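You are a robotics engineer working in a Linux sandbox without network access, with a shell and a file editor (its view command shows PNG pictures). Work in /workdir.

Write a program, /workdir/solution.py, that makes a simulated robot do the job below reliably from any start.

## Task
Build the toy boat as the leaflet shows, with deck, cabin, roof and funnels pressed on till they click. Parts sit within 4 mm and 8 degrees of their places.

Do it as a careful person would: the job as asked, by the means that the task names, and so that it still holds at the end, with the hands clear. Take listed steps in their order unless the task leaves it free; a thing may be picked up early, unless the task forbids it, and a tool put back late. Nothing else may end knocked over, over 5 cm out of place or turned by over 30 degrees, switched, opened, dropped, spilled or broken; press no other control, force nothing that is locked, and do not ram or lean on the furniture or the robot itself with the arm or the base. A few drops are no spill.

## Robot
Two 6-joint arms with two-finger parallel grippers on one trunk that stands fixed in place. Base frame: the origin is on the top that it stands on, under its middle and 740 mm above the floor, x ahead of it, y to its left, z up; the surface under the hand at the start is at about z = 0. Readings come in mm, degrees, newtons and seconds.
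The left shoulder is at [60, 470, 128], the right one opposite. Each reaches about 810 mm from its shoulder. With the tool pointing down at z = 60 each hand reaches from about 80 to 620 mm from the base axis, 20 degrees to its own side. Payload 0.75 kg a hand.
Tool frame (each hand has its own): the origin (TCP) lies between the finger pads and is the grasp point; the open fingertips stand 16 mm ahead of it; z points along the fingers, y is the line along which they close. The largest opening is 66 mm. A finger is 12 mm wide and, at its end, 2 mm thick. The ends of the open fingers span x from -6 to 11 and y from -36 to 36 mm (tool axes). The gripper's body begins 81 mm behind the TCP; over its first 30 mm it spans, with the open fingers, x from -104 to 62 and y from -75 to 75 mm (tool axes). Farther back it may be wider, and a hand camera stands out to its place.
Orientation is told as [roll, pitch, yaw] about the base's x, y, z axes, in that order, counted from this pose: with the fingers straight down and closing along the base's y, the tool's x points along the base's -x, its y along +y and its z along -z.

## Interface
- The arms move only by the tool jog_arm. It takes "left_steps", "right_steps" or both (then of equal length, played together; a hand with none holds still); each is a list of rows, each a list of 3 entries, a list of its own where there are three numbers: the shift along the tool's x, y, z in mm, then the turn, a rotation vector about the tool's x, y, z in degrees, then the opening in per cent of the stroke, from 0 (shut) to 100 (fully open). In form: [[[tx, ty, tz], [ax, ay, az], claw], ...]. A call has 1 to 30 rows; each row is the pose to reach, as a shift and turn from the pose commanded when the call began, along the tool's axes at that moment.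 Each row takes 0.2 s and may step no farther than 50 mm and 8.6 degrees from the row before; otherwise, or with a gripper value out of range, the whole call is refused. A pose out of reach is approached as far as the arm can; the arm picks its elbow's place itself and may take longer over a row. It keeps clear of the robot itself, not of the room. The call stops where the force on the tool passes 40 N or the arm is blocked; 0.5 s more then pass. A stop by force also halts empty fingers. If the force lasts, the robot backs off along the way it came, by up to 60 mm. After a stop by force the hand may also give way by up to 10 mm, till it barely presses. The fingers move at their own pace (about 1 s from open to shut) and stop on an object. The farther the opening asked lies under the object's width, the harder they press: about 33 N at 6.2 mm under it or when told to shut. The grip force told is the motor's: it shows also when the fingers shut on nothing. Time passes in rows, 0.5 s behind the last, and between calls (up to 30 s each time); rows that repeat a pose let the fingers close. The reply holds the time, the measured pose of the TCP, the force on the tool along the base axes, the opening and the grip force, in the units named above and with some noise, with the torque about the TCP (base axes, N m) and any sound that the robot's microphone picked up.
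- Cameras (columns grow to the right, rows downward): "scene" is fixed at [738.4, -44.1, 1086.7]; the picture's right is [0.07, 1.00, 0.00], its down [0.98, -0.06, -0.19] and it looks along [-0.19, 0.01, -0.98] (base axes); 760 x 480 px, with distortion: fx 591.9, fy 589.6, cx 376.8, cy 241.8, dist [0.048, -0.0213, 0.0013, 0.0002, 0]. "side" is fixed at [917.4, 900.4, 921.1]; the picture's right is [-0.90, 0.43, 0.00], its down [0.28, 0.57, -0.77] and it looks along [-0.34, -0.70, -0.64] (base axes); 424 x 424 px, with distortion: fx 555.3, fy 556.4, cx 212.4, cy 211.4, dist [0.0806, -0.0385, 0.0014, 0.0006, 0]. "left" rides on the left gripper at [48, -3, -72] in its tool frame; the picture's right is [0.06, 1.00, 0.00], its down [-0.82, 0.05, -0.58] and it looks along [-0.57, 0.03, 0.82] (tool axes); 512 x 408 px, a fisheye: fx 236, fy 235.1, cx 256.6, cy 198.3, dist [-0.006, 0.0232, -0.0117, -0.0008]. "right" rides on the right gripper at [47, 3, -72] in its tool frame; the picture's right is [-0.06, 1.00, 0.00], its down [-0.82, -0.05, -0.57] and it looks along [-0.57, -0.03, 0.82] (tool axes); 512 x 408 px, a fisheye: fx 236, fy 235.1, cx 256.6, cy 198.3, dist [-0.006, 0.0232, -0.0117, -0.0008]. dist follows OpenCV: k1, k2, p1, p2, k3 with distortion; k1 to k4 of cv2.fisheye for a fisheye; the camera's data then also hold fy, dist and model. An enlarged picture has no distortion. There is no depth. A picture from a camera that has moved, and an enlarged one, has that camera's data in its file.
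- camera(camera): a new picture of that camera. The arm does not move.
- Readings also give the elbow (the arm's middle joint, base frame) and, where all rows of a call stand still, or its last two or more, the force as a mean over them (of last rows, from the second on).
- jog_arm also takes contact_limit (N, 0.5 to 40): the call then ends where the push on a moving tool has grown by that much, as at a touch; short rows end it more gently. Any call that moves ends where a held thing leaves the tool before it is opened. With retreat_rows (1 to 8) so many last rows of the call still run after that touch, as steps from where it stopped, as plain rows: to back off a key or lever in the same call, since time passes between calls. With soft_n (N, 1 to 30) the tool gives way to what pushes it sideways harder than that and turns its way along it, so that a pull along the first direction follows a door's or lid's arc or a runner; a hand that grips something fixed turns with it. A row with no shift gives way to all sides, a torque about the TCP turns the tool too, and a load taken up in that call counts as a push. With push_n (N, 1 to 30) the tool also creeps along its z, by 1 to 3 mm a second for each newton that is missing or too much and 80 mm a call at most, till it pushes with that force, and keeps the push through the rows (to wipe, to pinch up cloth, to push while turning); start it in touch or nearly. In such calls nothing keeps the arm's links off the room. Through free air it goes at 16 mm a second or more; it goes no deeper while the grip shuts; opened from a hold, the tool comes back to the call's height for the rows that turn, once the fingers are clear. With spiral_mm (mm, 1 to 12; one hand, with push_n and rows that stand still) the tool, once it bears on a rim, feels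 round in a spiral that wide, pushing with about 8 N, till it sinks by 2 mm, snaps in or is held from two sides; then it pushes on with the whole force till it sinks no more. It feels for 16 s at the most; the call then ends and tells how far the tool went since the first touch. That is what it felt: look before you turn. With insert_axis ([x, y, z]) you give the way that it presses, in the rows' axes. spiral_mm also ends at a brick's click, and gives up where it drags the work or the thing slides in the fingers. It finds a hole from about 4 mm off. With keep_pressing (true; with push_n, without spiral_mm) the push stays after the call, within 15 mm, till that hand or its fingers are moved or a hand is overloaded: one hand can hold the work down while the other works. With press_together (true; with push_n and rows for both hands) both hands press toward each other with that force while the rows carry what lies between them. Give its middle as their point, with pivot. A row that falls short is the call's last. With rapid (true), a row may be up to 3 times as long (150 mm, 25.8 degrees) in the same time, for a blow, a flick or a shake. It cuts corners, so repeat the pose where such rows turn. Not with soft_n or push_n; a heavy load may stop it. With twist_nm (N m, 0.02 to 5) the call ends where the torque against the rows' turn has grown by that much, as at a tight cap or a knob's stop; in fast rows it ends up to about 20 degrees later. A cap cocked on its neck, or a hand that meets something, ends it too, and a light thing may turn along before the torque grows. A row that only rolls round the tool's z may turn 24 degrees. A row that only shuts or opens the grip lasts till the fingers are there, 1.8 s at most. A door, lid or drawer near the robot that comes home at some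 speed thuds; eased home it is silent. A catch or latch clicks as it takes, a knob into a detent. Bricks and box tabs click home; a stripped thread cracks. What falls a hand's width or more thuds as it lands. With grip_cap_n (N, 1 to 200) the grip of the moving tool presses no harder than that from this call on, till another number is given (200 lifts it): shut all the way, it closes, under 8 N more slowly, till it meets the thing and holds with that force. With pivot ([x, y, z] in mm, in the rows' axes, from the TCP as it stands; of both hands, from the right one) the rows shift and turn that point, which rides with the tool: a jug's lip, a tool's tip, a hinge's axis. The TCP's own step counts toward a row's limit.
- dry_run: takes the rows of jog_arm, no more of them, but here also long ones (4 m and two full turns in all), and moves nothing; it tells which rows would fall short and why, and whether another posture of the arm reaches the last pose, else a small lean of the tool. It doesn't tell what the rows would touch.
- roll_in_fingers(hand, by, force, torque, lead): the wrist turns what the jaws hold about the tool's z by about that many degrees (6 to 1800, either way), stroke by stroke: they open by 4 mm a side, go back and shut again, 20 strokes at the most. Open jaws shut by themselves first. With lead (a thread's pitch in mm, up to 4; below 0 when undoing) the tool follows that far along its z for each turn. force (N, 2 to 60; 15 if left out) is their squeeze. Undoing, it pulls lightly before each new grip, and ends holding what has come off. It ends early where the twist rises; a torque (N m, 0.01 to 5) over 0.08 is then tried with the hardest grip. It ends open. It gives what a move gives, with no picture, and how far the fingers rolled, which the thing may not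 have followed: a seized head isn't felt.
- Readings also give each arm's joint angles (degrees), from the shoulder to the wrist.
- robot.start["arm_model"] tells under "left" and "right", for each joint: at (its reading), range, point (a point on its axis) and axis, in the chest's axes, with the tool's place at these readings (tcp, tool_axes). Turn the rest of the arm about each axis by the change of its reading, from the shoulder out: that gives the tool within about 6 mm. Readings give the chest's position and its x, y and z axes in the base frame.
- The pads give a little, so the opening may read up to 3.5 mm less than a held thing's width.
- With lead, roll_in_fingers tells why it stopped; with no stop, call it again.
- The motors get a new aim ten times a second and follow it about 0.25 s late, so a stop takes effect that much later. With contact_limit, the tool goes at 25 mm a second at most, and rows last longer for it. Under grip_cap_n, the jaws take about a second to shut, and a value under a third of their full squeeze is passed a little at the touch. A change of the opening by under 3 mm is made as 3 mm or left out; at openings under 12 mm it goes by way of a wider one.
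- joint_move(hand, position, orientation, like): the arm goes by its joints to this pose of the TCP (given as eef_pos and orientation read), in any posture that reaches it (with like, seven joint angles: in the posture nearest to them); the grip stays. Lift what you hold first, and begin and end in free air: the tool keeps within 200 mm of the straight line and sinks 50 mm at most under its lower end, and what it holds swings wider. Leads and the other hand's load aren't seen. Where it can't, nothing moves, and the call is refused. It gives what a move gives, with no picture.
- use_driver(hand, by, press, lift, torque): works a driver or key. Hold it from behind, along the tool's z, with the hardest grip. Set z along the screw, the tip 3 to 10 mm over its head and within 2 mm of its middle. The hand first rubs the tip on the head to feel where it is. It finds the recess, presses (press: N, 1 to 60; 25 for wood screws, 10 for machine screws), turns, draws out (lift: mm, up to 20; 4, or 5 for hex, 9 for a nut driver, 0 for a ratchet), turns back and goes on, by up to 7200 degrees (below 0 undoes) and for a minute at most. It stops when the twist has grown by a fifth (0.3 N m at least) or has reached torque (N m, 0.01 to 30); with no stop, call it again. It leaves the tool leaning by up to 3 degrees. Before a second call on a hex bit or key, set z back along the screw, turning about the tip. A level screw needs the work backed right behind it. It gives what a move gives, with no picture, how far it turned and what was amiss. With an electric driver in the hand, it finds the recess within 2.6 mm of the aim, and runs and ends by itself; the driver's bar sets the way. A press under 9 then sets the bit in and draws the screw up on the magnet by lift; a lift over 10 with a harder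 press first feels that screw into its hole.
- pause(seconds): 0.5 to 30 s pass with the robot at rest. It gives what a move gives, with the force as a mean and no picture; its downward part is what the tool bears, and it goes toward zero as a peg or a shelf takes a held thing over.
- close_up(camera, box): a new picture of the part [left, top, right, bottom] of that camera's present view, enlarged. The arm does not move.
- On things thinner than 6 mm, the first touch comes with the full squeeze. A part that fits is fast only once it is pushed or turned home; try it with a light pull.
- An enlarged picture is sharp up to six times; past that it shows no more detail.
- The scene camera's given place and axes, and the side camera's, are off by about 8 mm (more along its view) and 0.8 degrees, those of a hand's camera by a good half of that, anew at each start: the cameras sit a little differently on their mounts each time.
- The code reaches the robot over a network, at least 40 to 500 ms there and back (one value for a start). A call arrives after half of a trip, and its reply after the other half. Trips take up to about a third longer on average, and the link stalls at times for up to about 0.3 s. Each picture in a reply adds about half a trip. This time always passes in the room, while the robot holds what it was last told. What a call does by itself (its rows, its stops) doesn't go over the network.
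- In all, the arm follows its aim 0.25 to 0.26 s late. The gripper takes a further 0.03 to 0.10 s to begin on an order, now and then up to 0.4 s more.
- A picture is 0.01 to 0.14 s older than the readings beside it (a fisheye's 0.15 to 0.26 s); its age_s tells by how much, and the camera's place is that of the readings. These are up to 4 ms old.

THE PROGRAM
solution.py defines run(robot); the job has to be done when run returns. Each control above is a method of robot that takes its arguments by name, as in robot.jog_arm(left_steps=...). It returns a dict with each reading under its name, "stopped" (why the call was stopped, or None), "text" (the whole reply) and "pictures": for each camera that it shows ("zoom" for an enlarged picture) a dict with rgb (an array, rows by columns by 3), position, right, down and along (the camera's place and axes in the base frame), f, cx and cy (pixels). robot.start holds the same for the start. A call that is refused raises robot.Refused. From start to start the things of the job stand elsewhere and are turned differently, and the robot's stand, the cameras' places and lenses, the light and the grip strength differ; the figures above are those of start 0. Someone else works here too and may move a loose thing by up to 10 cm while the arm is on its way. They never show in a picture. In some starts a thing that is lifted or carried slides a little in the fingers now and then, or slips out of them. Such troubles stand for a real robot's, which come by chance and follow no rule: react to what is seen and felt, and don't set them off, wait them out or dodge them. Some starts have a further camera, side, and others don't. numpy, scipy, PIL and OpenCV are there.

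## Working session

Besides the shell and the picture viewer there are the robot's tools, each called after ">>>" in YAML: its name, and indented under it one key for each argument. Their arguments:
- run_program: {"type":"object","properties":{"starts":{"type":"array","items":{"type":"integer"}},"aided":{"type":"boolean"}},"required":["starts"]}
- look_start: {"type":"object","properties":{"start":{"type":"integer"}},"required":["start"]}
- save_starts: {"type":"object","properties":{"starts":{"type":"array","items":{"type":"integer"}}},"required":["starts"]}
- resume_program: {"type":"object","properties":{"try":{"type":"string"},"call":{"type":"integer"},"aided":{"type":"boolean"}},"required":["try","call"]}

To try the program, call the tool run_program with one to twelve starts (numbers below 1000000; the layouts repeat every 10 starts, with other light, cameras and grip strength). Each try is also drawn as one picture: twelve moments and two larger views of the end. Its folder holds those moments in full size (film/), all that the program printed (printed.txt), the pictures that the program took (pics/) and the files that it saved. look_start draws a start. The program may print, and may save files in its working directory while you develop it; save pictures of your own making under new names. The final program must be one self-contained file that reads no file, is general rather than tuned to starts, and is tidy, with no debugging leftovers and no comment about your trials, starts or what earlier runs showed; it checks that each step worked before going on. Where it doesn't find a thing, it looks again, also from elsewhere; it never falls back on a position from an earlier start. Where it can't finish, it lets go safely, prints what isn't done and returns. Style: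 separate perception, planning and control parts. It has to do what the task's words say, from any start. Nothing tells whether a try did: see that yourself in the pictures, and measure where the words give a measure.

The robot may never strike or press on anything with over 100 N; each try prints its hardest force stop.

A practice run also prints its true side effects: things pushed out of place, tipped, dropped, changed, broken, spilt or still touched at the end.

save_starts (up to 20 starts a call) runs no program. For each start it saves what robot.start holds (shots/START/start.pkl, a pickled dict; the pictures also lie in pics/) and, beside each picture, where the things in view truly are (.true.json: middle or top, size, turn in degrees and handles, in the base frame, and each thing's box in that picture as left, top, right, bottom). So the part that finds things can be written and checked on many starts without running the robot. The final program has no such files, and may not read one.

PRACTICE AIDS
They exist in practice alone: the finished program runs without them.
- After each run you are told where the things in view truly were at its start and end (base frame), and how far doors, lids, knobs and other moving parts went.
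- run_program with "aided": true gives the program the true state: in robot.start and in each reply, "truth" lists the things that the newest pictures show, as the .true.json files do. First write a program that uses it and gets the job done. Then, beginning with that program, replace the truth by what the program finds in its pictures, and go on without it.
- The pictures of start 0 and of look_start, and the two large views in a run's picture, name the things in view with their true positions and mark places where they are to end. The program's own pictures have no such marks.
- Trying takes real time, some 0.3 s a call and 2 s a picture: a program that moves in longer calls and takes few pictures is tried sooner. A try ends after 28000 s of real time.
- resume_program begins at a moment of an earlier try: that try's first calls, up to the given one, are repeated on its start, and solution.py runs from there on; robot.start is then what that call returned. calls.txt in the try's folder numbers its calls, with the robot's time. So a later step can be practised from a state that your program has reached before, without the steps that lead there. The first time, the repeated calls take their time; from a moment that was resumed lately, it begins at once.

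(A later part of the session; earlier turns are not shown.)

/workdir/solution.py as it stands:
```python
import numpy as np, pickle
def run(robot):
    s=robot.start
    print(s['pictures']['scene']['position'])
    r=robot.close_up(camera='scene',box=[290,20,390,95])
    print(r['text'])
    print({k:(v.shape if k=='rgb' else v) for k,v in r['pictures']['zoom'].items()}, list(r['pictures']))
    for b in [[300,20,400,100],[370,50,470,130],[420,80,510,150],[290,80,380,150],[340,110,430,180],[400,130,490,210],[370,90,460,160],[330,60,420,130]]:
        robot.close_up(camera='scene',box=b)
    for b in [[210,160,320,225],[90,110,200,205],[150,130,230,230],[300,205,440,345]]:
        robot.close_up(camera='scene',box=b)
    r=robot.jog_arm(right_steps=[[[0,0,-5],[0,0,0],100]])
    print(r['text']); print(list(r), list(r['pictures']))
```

View /workdir/v/a.png

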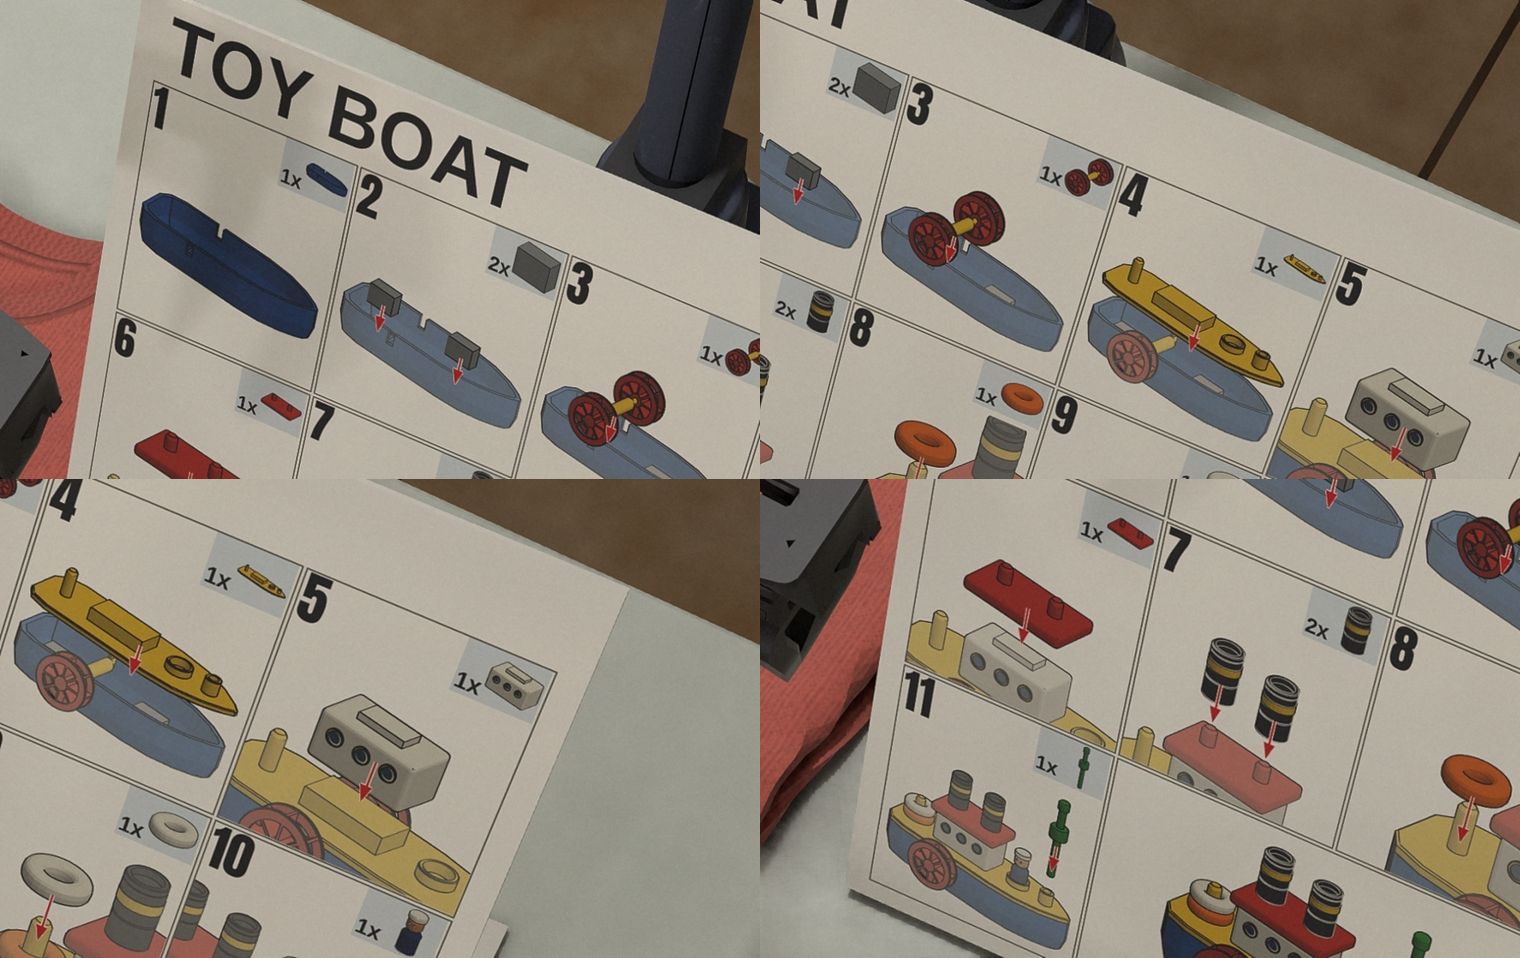

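View /workdir/v/b.png

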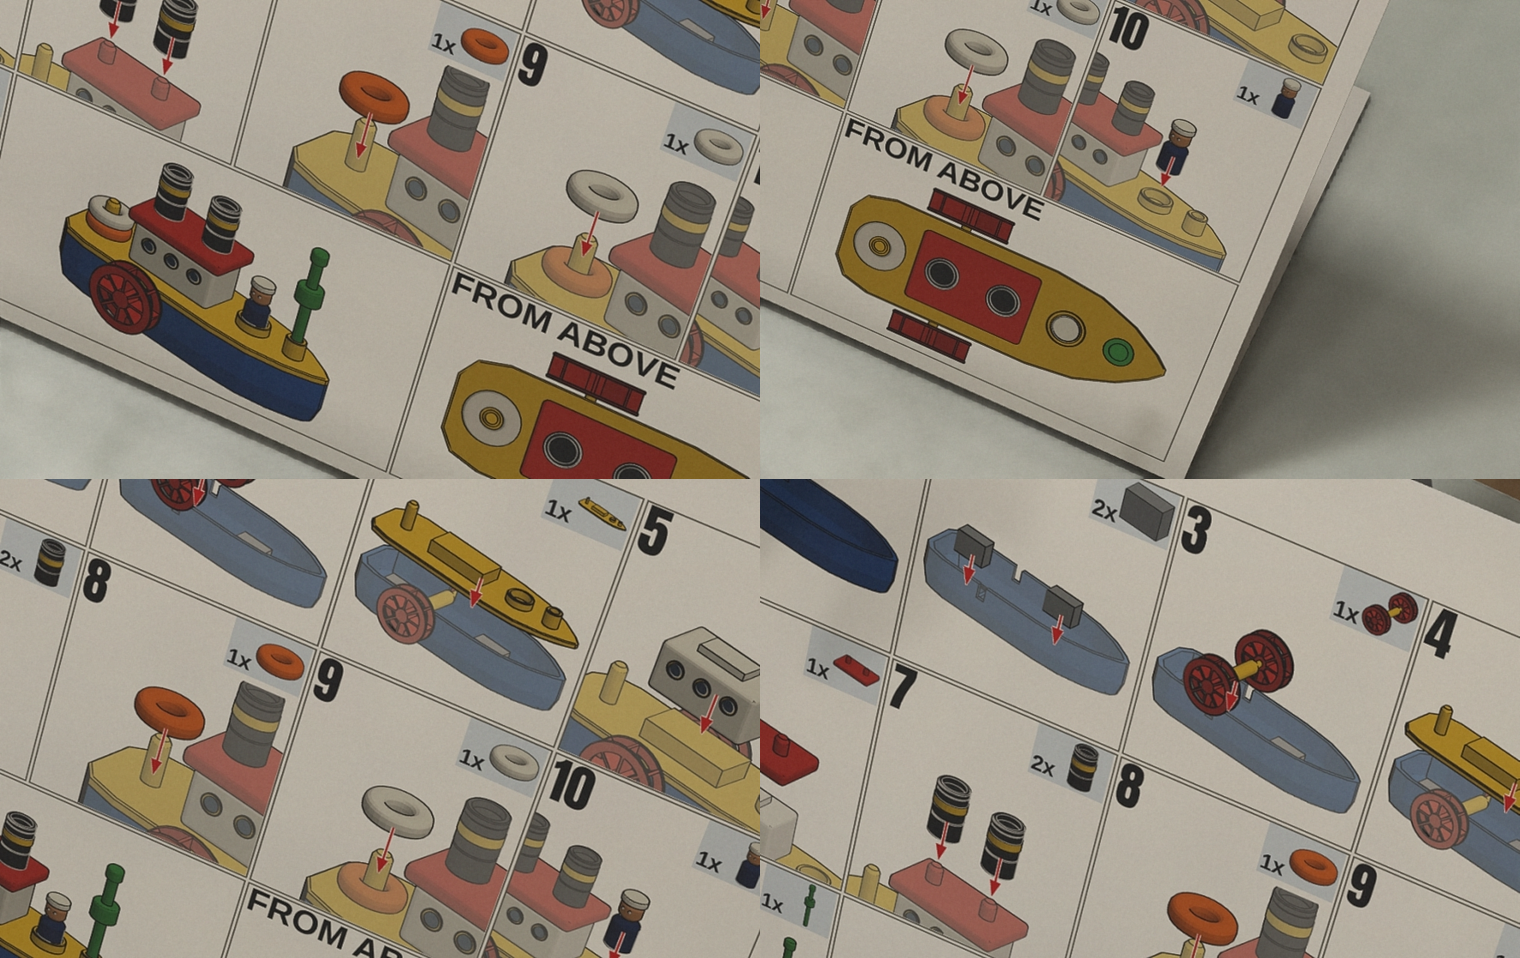

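View /workdir/v/c.png

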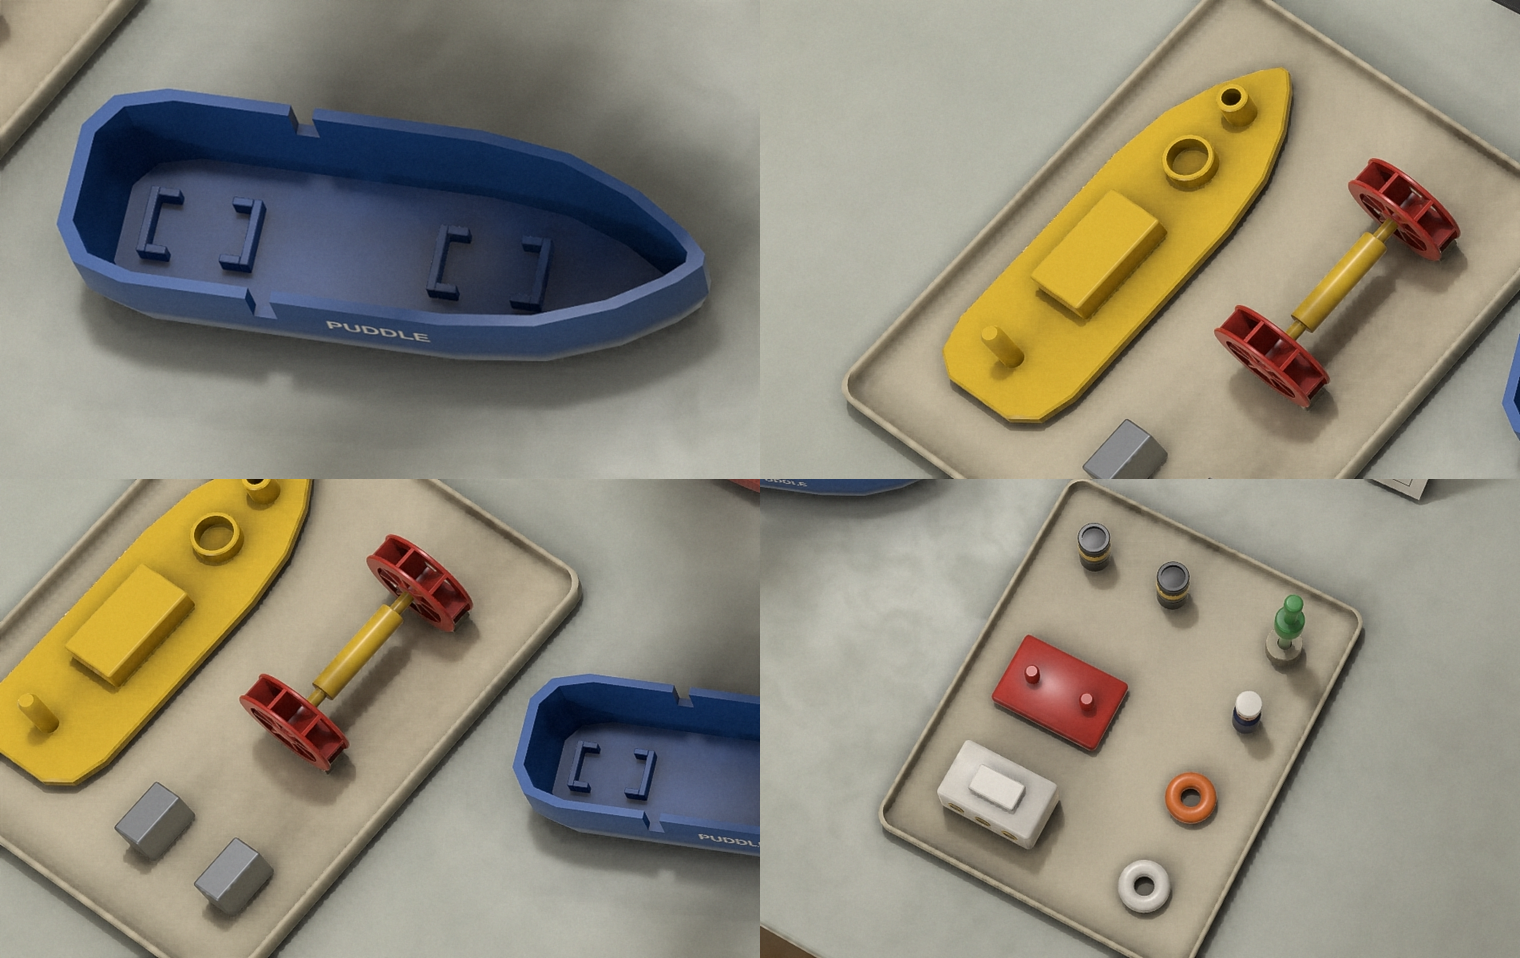

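```bash
mkdir -p /workdir/dev /workdir/data; cd /workdir; cat > dev/exp_base.py <<'EOF'
import numpy as np, pickle, time, os
from scipy.spatial.transform import Rotation as Rot
DOWN=np.diag([-1.,1,-1])
def rv(v): return Rot.from_rotvec(np.asarray(v,float)).as_matrix()
def rpy(o): return Rot.from_euler('xyz',o,degrees=True).as_matrix()@DOWN
def T(R,p):
    M=np.eye(4);M[:3,:3]=R;M[:3,3]=p;return M
def tool(p,yaw=0,tilt=0):
    # tilt>0: fingers lean toward heading yaw (camera side goes down)
    return T(rv([0,0,np.radians(yaw)])@rv([0,-np.radians(tilt),0])@DOWN,p)
LOG=[]
class Arm:
    def __init__(s,robot,side):
        s.robot=robot;s.side=side;s.r=robot.start;s.cmd=s.meas();s.grip=100
    def meas(s): return T(rpy(s.r[s.side+'_orientation']),s.r[s.side+'_eef_pos'])
    def rows(s,poses,grips=None,**kw):
        inv=np.linalg.inv(s.cmd);rows=[]
        for i,P in enumerate(poses):
            D=inv@P
            rows.append([D[:3,3].tolist(),np.degrees(Rot.from_matrix(D[:3,:3]).as_rotvec()).tolist(),float(s.grip if grips is None else grips[i])])
        s.r=s.robot.jog_arm(**{s.side+'_steps':rows},**kw)
        s.cmd=poses[-1].copy()
        if grips is not None:s.grip=grips[-1]
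        LOG.append(dict(kind='jog',side=s.side,cmd=s.cmd.copy(),poses=poses,kw=kw,grip=s.grip,r={k:v for k,v in s.r.items() if k!='pictures'}))
        if s.r['stopped']: print('STOP',s.r['stopped'])
        return s.r
    def go(s,P,step=35,turn=7,hold=1,**kw):
        A=s.cmd;d=P[:3,3]-A[:3,3];w=Rot.from_matrix(P[:3,:3]@A[:3,:3].T).as_rotvec()
        n=max(1,int(np.ceil(max(np.linalg.norm(d)/step,np.degrees(np.linalg.norm(w))/turn))))
        ps=[T(rv(w*k/n)@A[:3,:3],A[:3,3]+d*k/n) for k in range(1,n+1)]+[P]*hold
        for k in range(0,len(ps),30): s.rows(ps[k:k+30],**kw)
        return s.r
    def shift(s,d,**kw):
        P=s.cmd.copy();P[:3,3]+=d;return s.go(P,**kw)
    def claw(s,g,n=1): return s.rows([s.cmd]*n,[g]*n)
    def show(s,tag=''):
        M=s.meas();e=M[:3,3]-s.cmd[:3,3];w=np.degrees(Rot.from_matrix(M[:3,:3]@s.cmd[:3,:3].T).as_rotvec())
        print(tag,'cmd',s.cmd[:3,3].round(1),'err',e.round(1),w.round(1),'F',s.r[s.side+'_wrist_force'],'w',s.r[s.side+'_grip_width'],s.r[s.side+'_grip_force'])
def pic(robot,cam,box=None,tag=''):
    r=robot.camera(camera=cam) if box is None else robot.close_up(camera=cam,box=box)
    p=r['pictures'][cam if box is None else 'zoom']
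    LOG.append(dict(kind='pic',cam=cam,box=box,tag=tag,pic=p,r={k:v for k,v in r.items() if k!='pictures'}))
    return p
def save(robot,name='log.pkl'):
    pickle.dump(dict(start=robot.start,log=LOG),open(name,'wb'))
EOF
cat > dev/e1.py <<'EOF'
def run(robot):
    a=Arm(robot,'right'); print(os.getcwd(), os.listdir('.'))
    t=time.time()
    a.go(tool([430,-110,160],45,0)); a.show('hull'); print(a.r['text'])
    pic(robot,'right'); print(LOG[-1]['r'].keys())
    p=pic(robot,'right',[128,60,384,264]); print(LOG[-1]['r']['text'],{k:(v.shape if k=='rgb' else v) for k,v in p.items()})
    p=pic(robot,'right',[60,0,452,312]); print(LOG[-1]['r']['text'],{k:(v.shape if k=='rgb' else v) for k,v in p.items()})
    a.go(tool([430,-110,100],45,0)); a.show('hull')
    pic(robot,'right')
    p=pic(robot,'right',[20,100,180,260]); print(LOG[-1]['r']['text'],{k:(v.shape if k=='rgb' else v) for k,v in p.items()})
    print('t',time.time()-t)
    for ax in range(3):
        for sg,n in ((1,8),(-1,12),(1,4)):
            for k in range(n):
                d=np.zeros(3);d[ax]=1.5*sg;a.shift(d,hold=0)
    r=robot.pause(seconds=5);a.r=r;a.show('after pause')
    print('t',time.time()-t)
    a.claw(50);a.show();pic(robot,'right');a.claw(0);a.show();pic(robot,'right');pic(robot,'right',[192,120,320,222]);a.claw(100)
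    rng=np.random.default_rng(0)
    for k in range(40):
        p=[rng.uniform(380,480),rng.uniform(-400,-100),rng.uniform(130,200)]
        a.go(tool(p,rng.uniform(-20,100),rng.uniform(-5,25)))
    print('t',time.time()-t)
    save(robot)
EOF
cat dev/exp_base.py dev/e1.py > solution.py
```

```text
(no output)
```

>>> run_program:
  starts: [5]

```text
start 5: the program ran to its end; ended at 160 s after 126 calls; force stops 0; side effects: none; picture: runs/003_start5/film.png
truly, at the start (base frame, mm): boat hull middle [445.0, -101.0, 20.0], turned 111.0 degrees; ballast weight middle [598.0, -337.0, 15.0], turned 174.0 degrees; ballast weight middle [603.0, -288.0, 15.0], turned 174.0 degrees; paddle wheel axle middle [482.0, -296.0, 31.0], turned 174.0 degrees; boat mast middle [414.0, 257.0, 51.0], turned 91.0 degrees; toy captain middle [469.0, 258.0, 25.0], turned 91.0 degrees; orange lifebuoy middle [532.0, 252.0, 9.0], turned 91.0 degrees; white lifebuoy middle [596.0, 253.0, 9.0], turned 91.0 degrees; boat deck middle [500.0, -405.0, 22.0], turned 174.0 degrees; boat cabin middle [591.0, 146.0, 24.0], turned 91.0 degrees; cabin roof middle [511.0, 144.0, 15.0], turned 91.0 degrees; boat funnel middle [416.0, 117.0, 22.0], turned 91.0 degrees; boat funnel middle [415.0, 175.0, 22.0], turned 91.0 degrees; small red t-shirt middle [204.0, -254.0, 11.0], its own corners (two of the hem, then the upper outer ends) [[95.0, -281.0, 12.0], [95.0, -207.0, 8.0], [174.0, -188.0, 9.0], [176.0, -319.0, 11.0]], the middle of its top edge [92.0, -259.0, 8.0], 27% lying open; boat leaflet middle [188.0, 75.0, 133.0], turned 92.0 degrees; deck parts tray middle [511.0, -354.0, 7.0], turned 84.0 degrees
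truly, at the end (base frame, mm): boat hull middle [445.0, -101.0, 20.0], turned 111.0 degrees; ballast weight middle [598.0, -337.0, 15.0], turned 174.0 degrees; ballast weight middle [603.0, -288.0, 15.0], turned 174.0 degrees; paddle wheel axle middle [482.0, -296.0, 31.0], turned 174.0 degrees; boat mast middle [414.0, 257.0, 51.0], turned 91.0 degrees; toy captain middle [469.0, 258.0, 25.0], turned 91.0 degrees; orange lifebuoy middle [532.0, 252.0, 9.0], turned 91.0 degrees; white lifebuoy middle [596.0, 253.0, 9.0], turned 91.0 degrees; boat deck middle [500.0, -405.0, 22.0], turned 174.0 degrees; boat cabin middle [591.0, 146.0, 24.0], turned 91.0 degrees; cabin roof middle [511.0, 144.0, 15.0], turned 91.0 degrees; boat funnel middle [416.0, 117.0, 22.0], turned 91.0 degrees; boat funnel middle [415.0, 175.0, 22.0], turned 91.0 degrees; deck parts tray middle [511.0, -354.0, 7.0], turned 84.0 degrees; small red t-shirt middle [204.0, -254.0, 11.0], its own corners (two of the hem, then the upper outer ends) [[95.0, -281.0, 12.0], [95.0, -207.0, 8.0], [174.0, -188.0, 9.0], [176.0, -319.0, 11.0]], the middle of its top edge [92.0, -259.0, 8.0], 27% lying open
/workdir/runs/003_start5 ['.link', 'solution.py', 'printed.txt', 'pics']
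hull cmd [ 430. -110.  160.] err [-0.9  0.8  4.7] [ 0.2 -0.1  0.1] F [-7.3, -7.1, -3.3] w 66.1 0.0
time_s: 2.2
left_eef_pos: [321.5, 722.8, 208.7]
left_orientation: [-1.4, 1.4, 0.1]
left_wrist_force: [0.4, 0.1, -0.8]
left_torque: [0.06, 0.0, 0.02]
left_grip_width: 66.1
left_grip_force: 0.0
left_joint angles: [-44.1, 2.2, 0.0, 91.0, 0.0, 88.7, -44.0]
left_elbow: [111.0, 520.1, 425.1]
right_eef_pos: [429.1, -109.2, 164.7]
right_orientation: [0.1, -0.2, 45.1]
right_wrist_force: [-7.3, -7.1, -3.3]
right_torque: [0.06, -0.14, 0.03]
right_grip_width: 66.1
right_grip_force: 0.0
right_joint angles: [44.3, 33.8, 0.0, 52.4, 0.1, 93.7, -0.8]
right_elbow: [215.2, -318.9, 344.1]
right joints allow a turn about the tool's z of: [170.0, -170.0]
chest position: [0.0, 0.0, 127.9]
chest axes: [[1.0, 0.0, 0.0], [0.0, 1.0, 0.0], [0.0, 0.0, 1.0]]
dict_keys(['stopped', 'text', 'taken'])
1.56 times; it has an f, cx and cy of its own {'position': array([ 392.3, -140.6,  235.8]), 'right': array([-0.6638,  0.7478,  0.0013]), 'down': array([0.6107, 0.541 , 0.5781]), 'along': array([ 0.4317,  0.3846, -0.8159]), 'f': 368.0, 'cx': 257.3, 'cy': 335.8, 'age_s': 0.173, 'rgb': (512, 512, 3)}
0.51 times; it has an f, cx and cy of its own {'position': array([ 392.3, -140.6,  235.8]), 'right': array([-0.6638,  0.7479,  0.0013]), 'down': array([0.6107, 0.541 , 0.5782]), 'along': array([ 0.4317,  0.3847, -0.8159]), 'f': 119.4, 'cx': 255.8, 'cy': 255.8, 'age_s': 0.163, 'rgb': (512, 512, 3)}
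hull cmd [ 430. -110.  100.] err [ 0.5  1.2 10.2] [ 0.6 -0.5  0.1] F [1.0, 1.5, 2.3] w 66.1 0.1
1.56 times; it has an f, cx and cy of its own {'position': array([ 393. , -141. ,  180.5]), 'right': array([-0.6639,  0.7479,  0.0022]), 'down': array([0.6069, 0.5369, 0.5861]), 'along': array([ 0.4371,  0.3904, -0.8103]), 'f': 367.0, 'cx': 635.7, 'cy': 310.8, 'age_s': 0.189, 'rgb': (512, 512, 3)}
t 5.805386066436768
after pause cmd [ 430. -110.  100.] err [-0.8 -0.5 -6.1] [-0.4  0.6  0.2] F [-0.8, -0.8, -0.2] w 66.1 0.0
t 42.29213738441467
 cmd [ 430. -110.  100.] err [-0.8 -0.4 -6. ] [-0.4  0.6  0.2] F [1.2, -0.1, -0.9] w 33.1 0.1
 cmd [ 430. -110.  100.] err [-0.8 -0.4 -5.9] [-0.4  0.6  0.2] F [0.9, 1.9, 0.1] w 0.0 24.3
t 98.92261409759521
```

```bash
cd /workdir; cat > dev/mont.py <<'EOF'
import cv2,numpy as np,sys
def mont(ims,out,cols=3,scale=1):
    ims=[cv2.imread(f) if isinstance(f,str) else f for f in ims]
    h=max(i.shape[0] for i in ims); w=max(i.shape[1] for i in ims)
    ims=[cv2.copyMakeBorder(i,0,h-i.shape[0],0,w-i.shape[1],0) for i in ims]
    cols=min(cols,len(ims))
    while len(ims)%cols: ims.append(np.zeros_like(ims[0]))
    M=np.vstack([np.hstack(ims[k:k+cols]) for k in range(0,len(ims),cols)])
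    if scale!=1: M=cv2.resize(M,None,fx=scale,fy=scale,interpolation=cv2.INTER_AREA if scale<1 else cv2.INTER_CUBIC)
    cv2.imwrite(out,M)
if __name__=='__main__': mont(sys.argv[3:],sys.argv[1],int(sys.argv[2]))
EOF
ls runs/003_start5/pics/*.png; python3 dev/mont.py v/a.png 3 $(ls runs/003_start5/pics/*.png | grep -v 000_); python3 -c "
import pickle,numpy as np
L=pickle.load(open('runs/003_start5/log.pkl','rb'))['log']
print([l['r'] for l in L if l['kind']=='pic'][0])
J=[l for l in L if l['kind']=='jog']
for l in J[1:76]:
    r=l['r'];print(r['time_s'],(l['cmd'][:3,3]-[430,-110,100]).round(1),(np.array(r['right_eef_pos'])-[430,-110,100]).round(1),r['right_orientation'],r['right_wrist_force'])
"
```

```text
runs/003_start5/pics/000_left.png
runs/003_start5/pics/000_right.png
runs/003_start5/pics/000_scene.png
runs/003_start5/pics/000_side.png
runs/003_start5/pics/002_right.png
runs/003_start5/pics/003_zoom.png
runs/003_start5/pics/004_zoom.png
runs/003_start5/pics/006_right.png
runs/003_start5/pics/007_zoom.png
runs/003_start5/pics/094_right.png
runs/003_start5/pics/096_right.png
runs/003_start5/pics/097_zoom.png
{'stopped': None, 'text': 'taken', 'taken': ''}
3.6 [0. 0. 0.] [ 0.5  1.2 10.2] [0.1, -0.8, 45.1] [1.0, 1.5, 2.3]
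4.5 [1.5 0.  0. ] [1.1 0.3 7.2] [0.1, -0.5, 45.1] [-3.6, -2.8, 0.3]
5.3 [3. 0. 0.] [ 2.  -0.7  5.1] [0.1, -0.2, 45.1] [-4.2, -3.8, -1.5]
6.0 [4.5 0.  0. ] [ 2.7 -0.9  2.9] [0.1, 0.0, 45.1] [-6.3, -6.1, -0.6]
6.8 [6. 0. 0.] [ 4.4 -0.3  2.9] [0.1, -0.2, 45.1] [-6.9, -5.9, -1.9]
7.5 [7.5 0.  0. ] [ 6.8 -0.7  2.9] [0.1, -0.2, 45.1] [-5.9, -7.1, -2.8]
8.3 [9. 0. 0.] [ 7.6 -0.6  2.8] [0.1, -0.2, 45.1] [-7.0, -6.0, -1.8]
9.1 [10.5  0.   0. ] [10.1 -0.7  2.5] [0.1, -0.1, 45.1] [-5.9, -5.8, -2.0]
9.8 [12.  0.  0.] [11.6 -0.1  1.9] [0.1, -0.1, 45.1] [-6.2, -6.1, -1.4]
10.6 [10.5  0.   0. ] [11.7 -0.1  1.9] [0.1, -0.1, 45.1] [-1.8, -1.6, 0.4]
11.3 [9. 0. 0.] [11.7 -0.1  1.8] [0.1, -0.1, 45.1] [0.3, 0.8, 0.9]
12.1 [7.5 0.  0. ] [10.2 -0.9 -0.5] [0.1, 0.3, 45.2] [3.0, 3.1, 2.1]
12.8 [6. 0. 0.] [ 8.7 -0.7 -2.2] [0.1, 0.5, 45.2] [4.6, 3.7, 1.4]
13.6 [4.5 0.  0. ] [ 7.3 -0.1 -3.7] [0.1, 0.7, 45.2] [5.4, 4.6, 0.8]
14.3 [3. 0. 0.] [ 4.9 -0.4 -7.8] [0.2, 1.0, 45.2] [6.2, 5.9, 0.9]
15.1 [1.5 0.  0. ] [  3.5  -0.5 -10.2] [0.2, 1.3, 45.2] [6.8, 6.3, 0.6]
15.8 [0. 0. 0.] [  1.4   0.2 -12.1] [0.2, 1.4, 45.2] [6.7, 6.4, 1.0]
16.6 [-1.5  0.   0. ] [  1.3   0.2 -12.1] [0.2, 1.4, 45.2] [7.1, 5.4, 1.2]
17.3 [-3.  0.  0.] [ -1.   -0.1 -14.9] [0.2, 1.8, 45.2] [7.7, 7.0, 0.0]
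18.2 [-4.5  0.   0. ] [ -2.3   0.  -14.7] [0.2, 1.8, 45.2] [7.8, 6.5, 0.6]
18.9 [-6.  0.  0.] [ -3.7  -0.6 -14.3] [0.2, 1.8, 45.2] [6.1, 6.5, 0.6]
19.7 [-4.5  0.   0. ] [ -3.9  -0.7 -14.2] [0.2, 1.8, 45.2] [4.2, 5.8, -0.1]
20.4 [-3.  0.  0.] [ -3.5  -1.  -14. ] [0.2, 1.7, 45.1] [-0.9, -1.1, -3.0]
21.2 [-1.5  0.   0. ] [ -3.6  -0.7 -13.1] [0.2, 1.7, 45.1] [-1.6, -1.8, -3.0]
22.0 [0. 0. 0.] [ -2.2  -0.6 -11.1] [0.2, 1.4, 45.1] [-3.5, -2.1, -1.7]
22.7 [0.  1.5 0. ] [-0.5  0.8 -7.8] [0.2, 1.0, 45.1] [-4.2, -3.8, -2.0]
23.5 [0. 3. 0.] [ 0.1  1.3 -5.7] [0.2, 0.8, 45.1] [-4.2, -3.7, -2.8]
24.2 [0.  4.5 0. ] [ 0.2  3.4 -3.1] [0.2, 0.5, 45.2] [-3.7, -5.7, -2.2]
25.0 [0. 6. 0.] [ 0.   3.8 -2.9] [0.2, 0.5, 45.2] [-3.2, -3.4, -0.4]
25.7 [0.  7.5 0. ] [ 0.3  5.5 -0.1] [0.2, 0.2, 45.2] [-5.6, -4.5, -2.3]
26.5 [0. 9. 0.] [0.7 7.8 2.9] [0.2, -0.2, 45.2] [-6.7, -7.4, -1.6]
27.2 [ 0.  10.5  0. ] [0.6 8.7 3.9] [0.2, -0.1, 45.2] [-7.6, -5.6, -1.6]
28.0 [ 0. 12.  0.] [0.4 9.7 2.6] [0.2, -0.1, 45.2] [-6.4, -6.8, -2.3]
28.9 [ 0.  10.5  0. ] [ 0.4 10.   2.5] [0.2, -0.1, 45.2] [-4.3, -4.8, -0.6]
29.7 [0. 9. 0.] [ 0.4 10.1  2.4] [0.2, -0.1, 45.2] [2.6, 1.8, 1.8]
30.4 [0.  7.5 0. ] [0.2 9.8 2.2] [0.2, 0.0, 45.2] [3.3, 2.9, 2.0]
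31.2 [0. 6. 0.] [-0.8  8.9 -0.2] [0.2, 0.3, 45.2] [3.9, 3.5, 2.3]
31.9 [0.  4.5 0. ] [-0.5  6.  -4. ] [0.2, 0.7, 45.1] [4.8, 5.3, 2.0]
32.7 [0. 3. 0.] [-0.6  4.4 -7. ] [0.2, 0.9, 45.1] [5.6, 5.0, 1.1]
33.5 [0.  1.5 0. ] [-1.6  3.  -9.4] [0.2, 1.2, 45.1] [5.3, 6.5, 0.5]
34.2 [0. 0. 0.] [ -1.    1.  -11.6] [0.2, 1.4, 45.1] [5.9, 7.2, 1.6]
35.0 [ 0.  -1.5  0. ] [ -1.1  -0.2 -12.6] [0.2, 1.6, 45.1] [6.6, 7.2, 0.6]
35.7 [ 0. -3.  0.] [ -1.4  -3.  -14.2] [0.2, 1.8, 45.1] [7.4, 6.9, 0.3]
36.5 [ 0.  -4.5  0. ] [ -0.2  -4.6 -14.3] [0.2, 1.8, 45.1] [7.9, 7.6, 0.3]
37.2 [ 0. -6.  0.] [ -0.3  -5.7 -13.2] [0.2, 1.7, 45.1] [6.9, 6.1, 0.5]
38.0 [ 0.  -4.5  0. ] [ -0.4  -5.9 -13.2] [0.2, 1.7, 45.1] [6.9, 6.7, 1.5]
38.8 [ 0. -3.  0.] [ -0.4  -5.9 -13. ] [0.2, 1.7, 45.1] [-0.2, 1.3, -2.3]
39.5 [ 0.  -1.5  0. ] [  0.2  -5.4 -11.8] [0.2, 1.5, 45.1] [-2.6, -2.7, -3.1]
40.3 [0. 0. 0.] [ -0.8  -3.4 -10.6] [0.2, 1.4, 45.2] [-3.0, -2.4, -3.4]
41.0 [0.  0.  1.5] [ 0.  -2.4 -7.3] [0.2, 1.2, 45.2] [-3.5, -2.1, -3.0]
41.8 [0. 0. 3.] [ 0.1 -2.3 -6.6] [0.2, 1.2, 45.2] [-2.4, -2.6, -2.2]
42.6 [0.  0.  4.5] [ 0.  -1.9 -5.6] [0.2, 1.1, 45.2] [-2.0, -3.8, -2.9]
43.3 [0. 0. 6.] [-0.1 -1.3 -2.8] [0.2, 1.1, 45.1] [-2.9, -3.3, -2.6]
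44.1 [0.  0.  7.5] [-0.4 -1.6 -2.5] [0.2, 1.2, 45.2] [-2.9, -2.6, -2.3]
44.8 [0. 0. 9.] [-0.1 -1.4 -0.6] [0.2, 1.2, 45.2] [-2.9, -3.9, -3.1]
45.6 [ 0.   0.  10.5] [ 0.4 -1.1  1.7] [0.2, 1.1, 45.2] [-3.6, -4.4, -2.4]
46.5 [ 0.  0. 12.] [ 0.2 -1.2  2. ] [0.2, 1.2, 45.2] [-1.7, -1.5, -2.1]
47.3 [ 0.   0.  10.5] [ 0.2 -1.   2.3] [0.2, 1.2, 45.2] [-0.2, -1.9, -2.2]
48.0 [0. 0. 9.] [ 0.3 -0.9  2.5] [0.2, 1.1, 45.2] [0.9, 0.8, -0.3]
48.8 [0.  0.  7.5] [ 0.8 -0.2  2.5] [0.2, 0.8, 45.2] [2.8, 2.6, 0.5]
49.6 [0. 0. 6.] [1.2 0.2 2.4] [0.2, 0.7, 45.2] [4.8, 3.0, 1.2]
50.3 [0.  0.  4.5] [ 0.9 -0.3  0. ] [0.2, 0.7, 45.2] [5.0, 4.0, 0.7]
51.1 [0. 0. 3.] [ 0.9 -0.3 -0.1] [0.2, 0.7, 45.2] [2.1, 1.4, 1.0]
51.8 [0.  0.  1.5] [ 1.   0.  -2.3] [0.2, 0.6, 45.2] [5.0, 5.4, 1.4]
52.6 [0. 0. 0.] [ 1.   0.  -2.4] [0.2, 0.6, 45.2] [2.0, 2.4, 1.8]
53.4 [ 0.   0.  -1.5] [ 1.3  0.4 -2.5] [0.2, 0.4, 45.2] [3.0, 3.0, 0.8]
54.2 [ 0.  0. -3.] [ 1.2  0.3 -4.1] [0.2, 0.4, 45.2] [3.9, 3.8, 1.4]
55.0 [ 0.   0.  -4.5] [ 1.3  0.5 -4.3] [0.2, 0.3, 45.2] [4.0, 2.9, 1.5]
55.7 [ 0.  0. -6.] [ 0.4 -0.3 -7.6] [0.2, 0.4, 45.1] [4.7, 4.7, 1.1]
56.5 [ 0.   0.  -4.5] [ 0.3 -0.3 -7.7] [0.2, 0.5, 45.1] [1.7, 2.4, 0.2]
57.2 [ 0.  0. -3.] [-0.1 -0.4 -7.7] [0.2, 0.6, 45.2] [-1.7, -2.1, -1.0]
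58.0 [ 0.   0.  -1.5] [-1.2 -1.  -7.4] [0.2, 0.9, 45.2] [-3.4, -4.0, -2.0]
58.7 [0. 0. 0.] [-1.1 -0.9 -7.1] [0.2, 0.9, 45.2] [-1.6, -1.6, -0.5]
65.4 [0. 0. 0.] [-0.8 -0.4 -6. ] [0.2, 0.7, 45.2] [1.2, -0.1, -0.9]
66.7 [0. 0. 0.] [-0.8 -0.4 -5.9] [0.2, 0.7, 45.2] [0.9, 1.9, 0.1]
```

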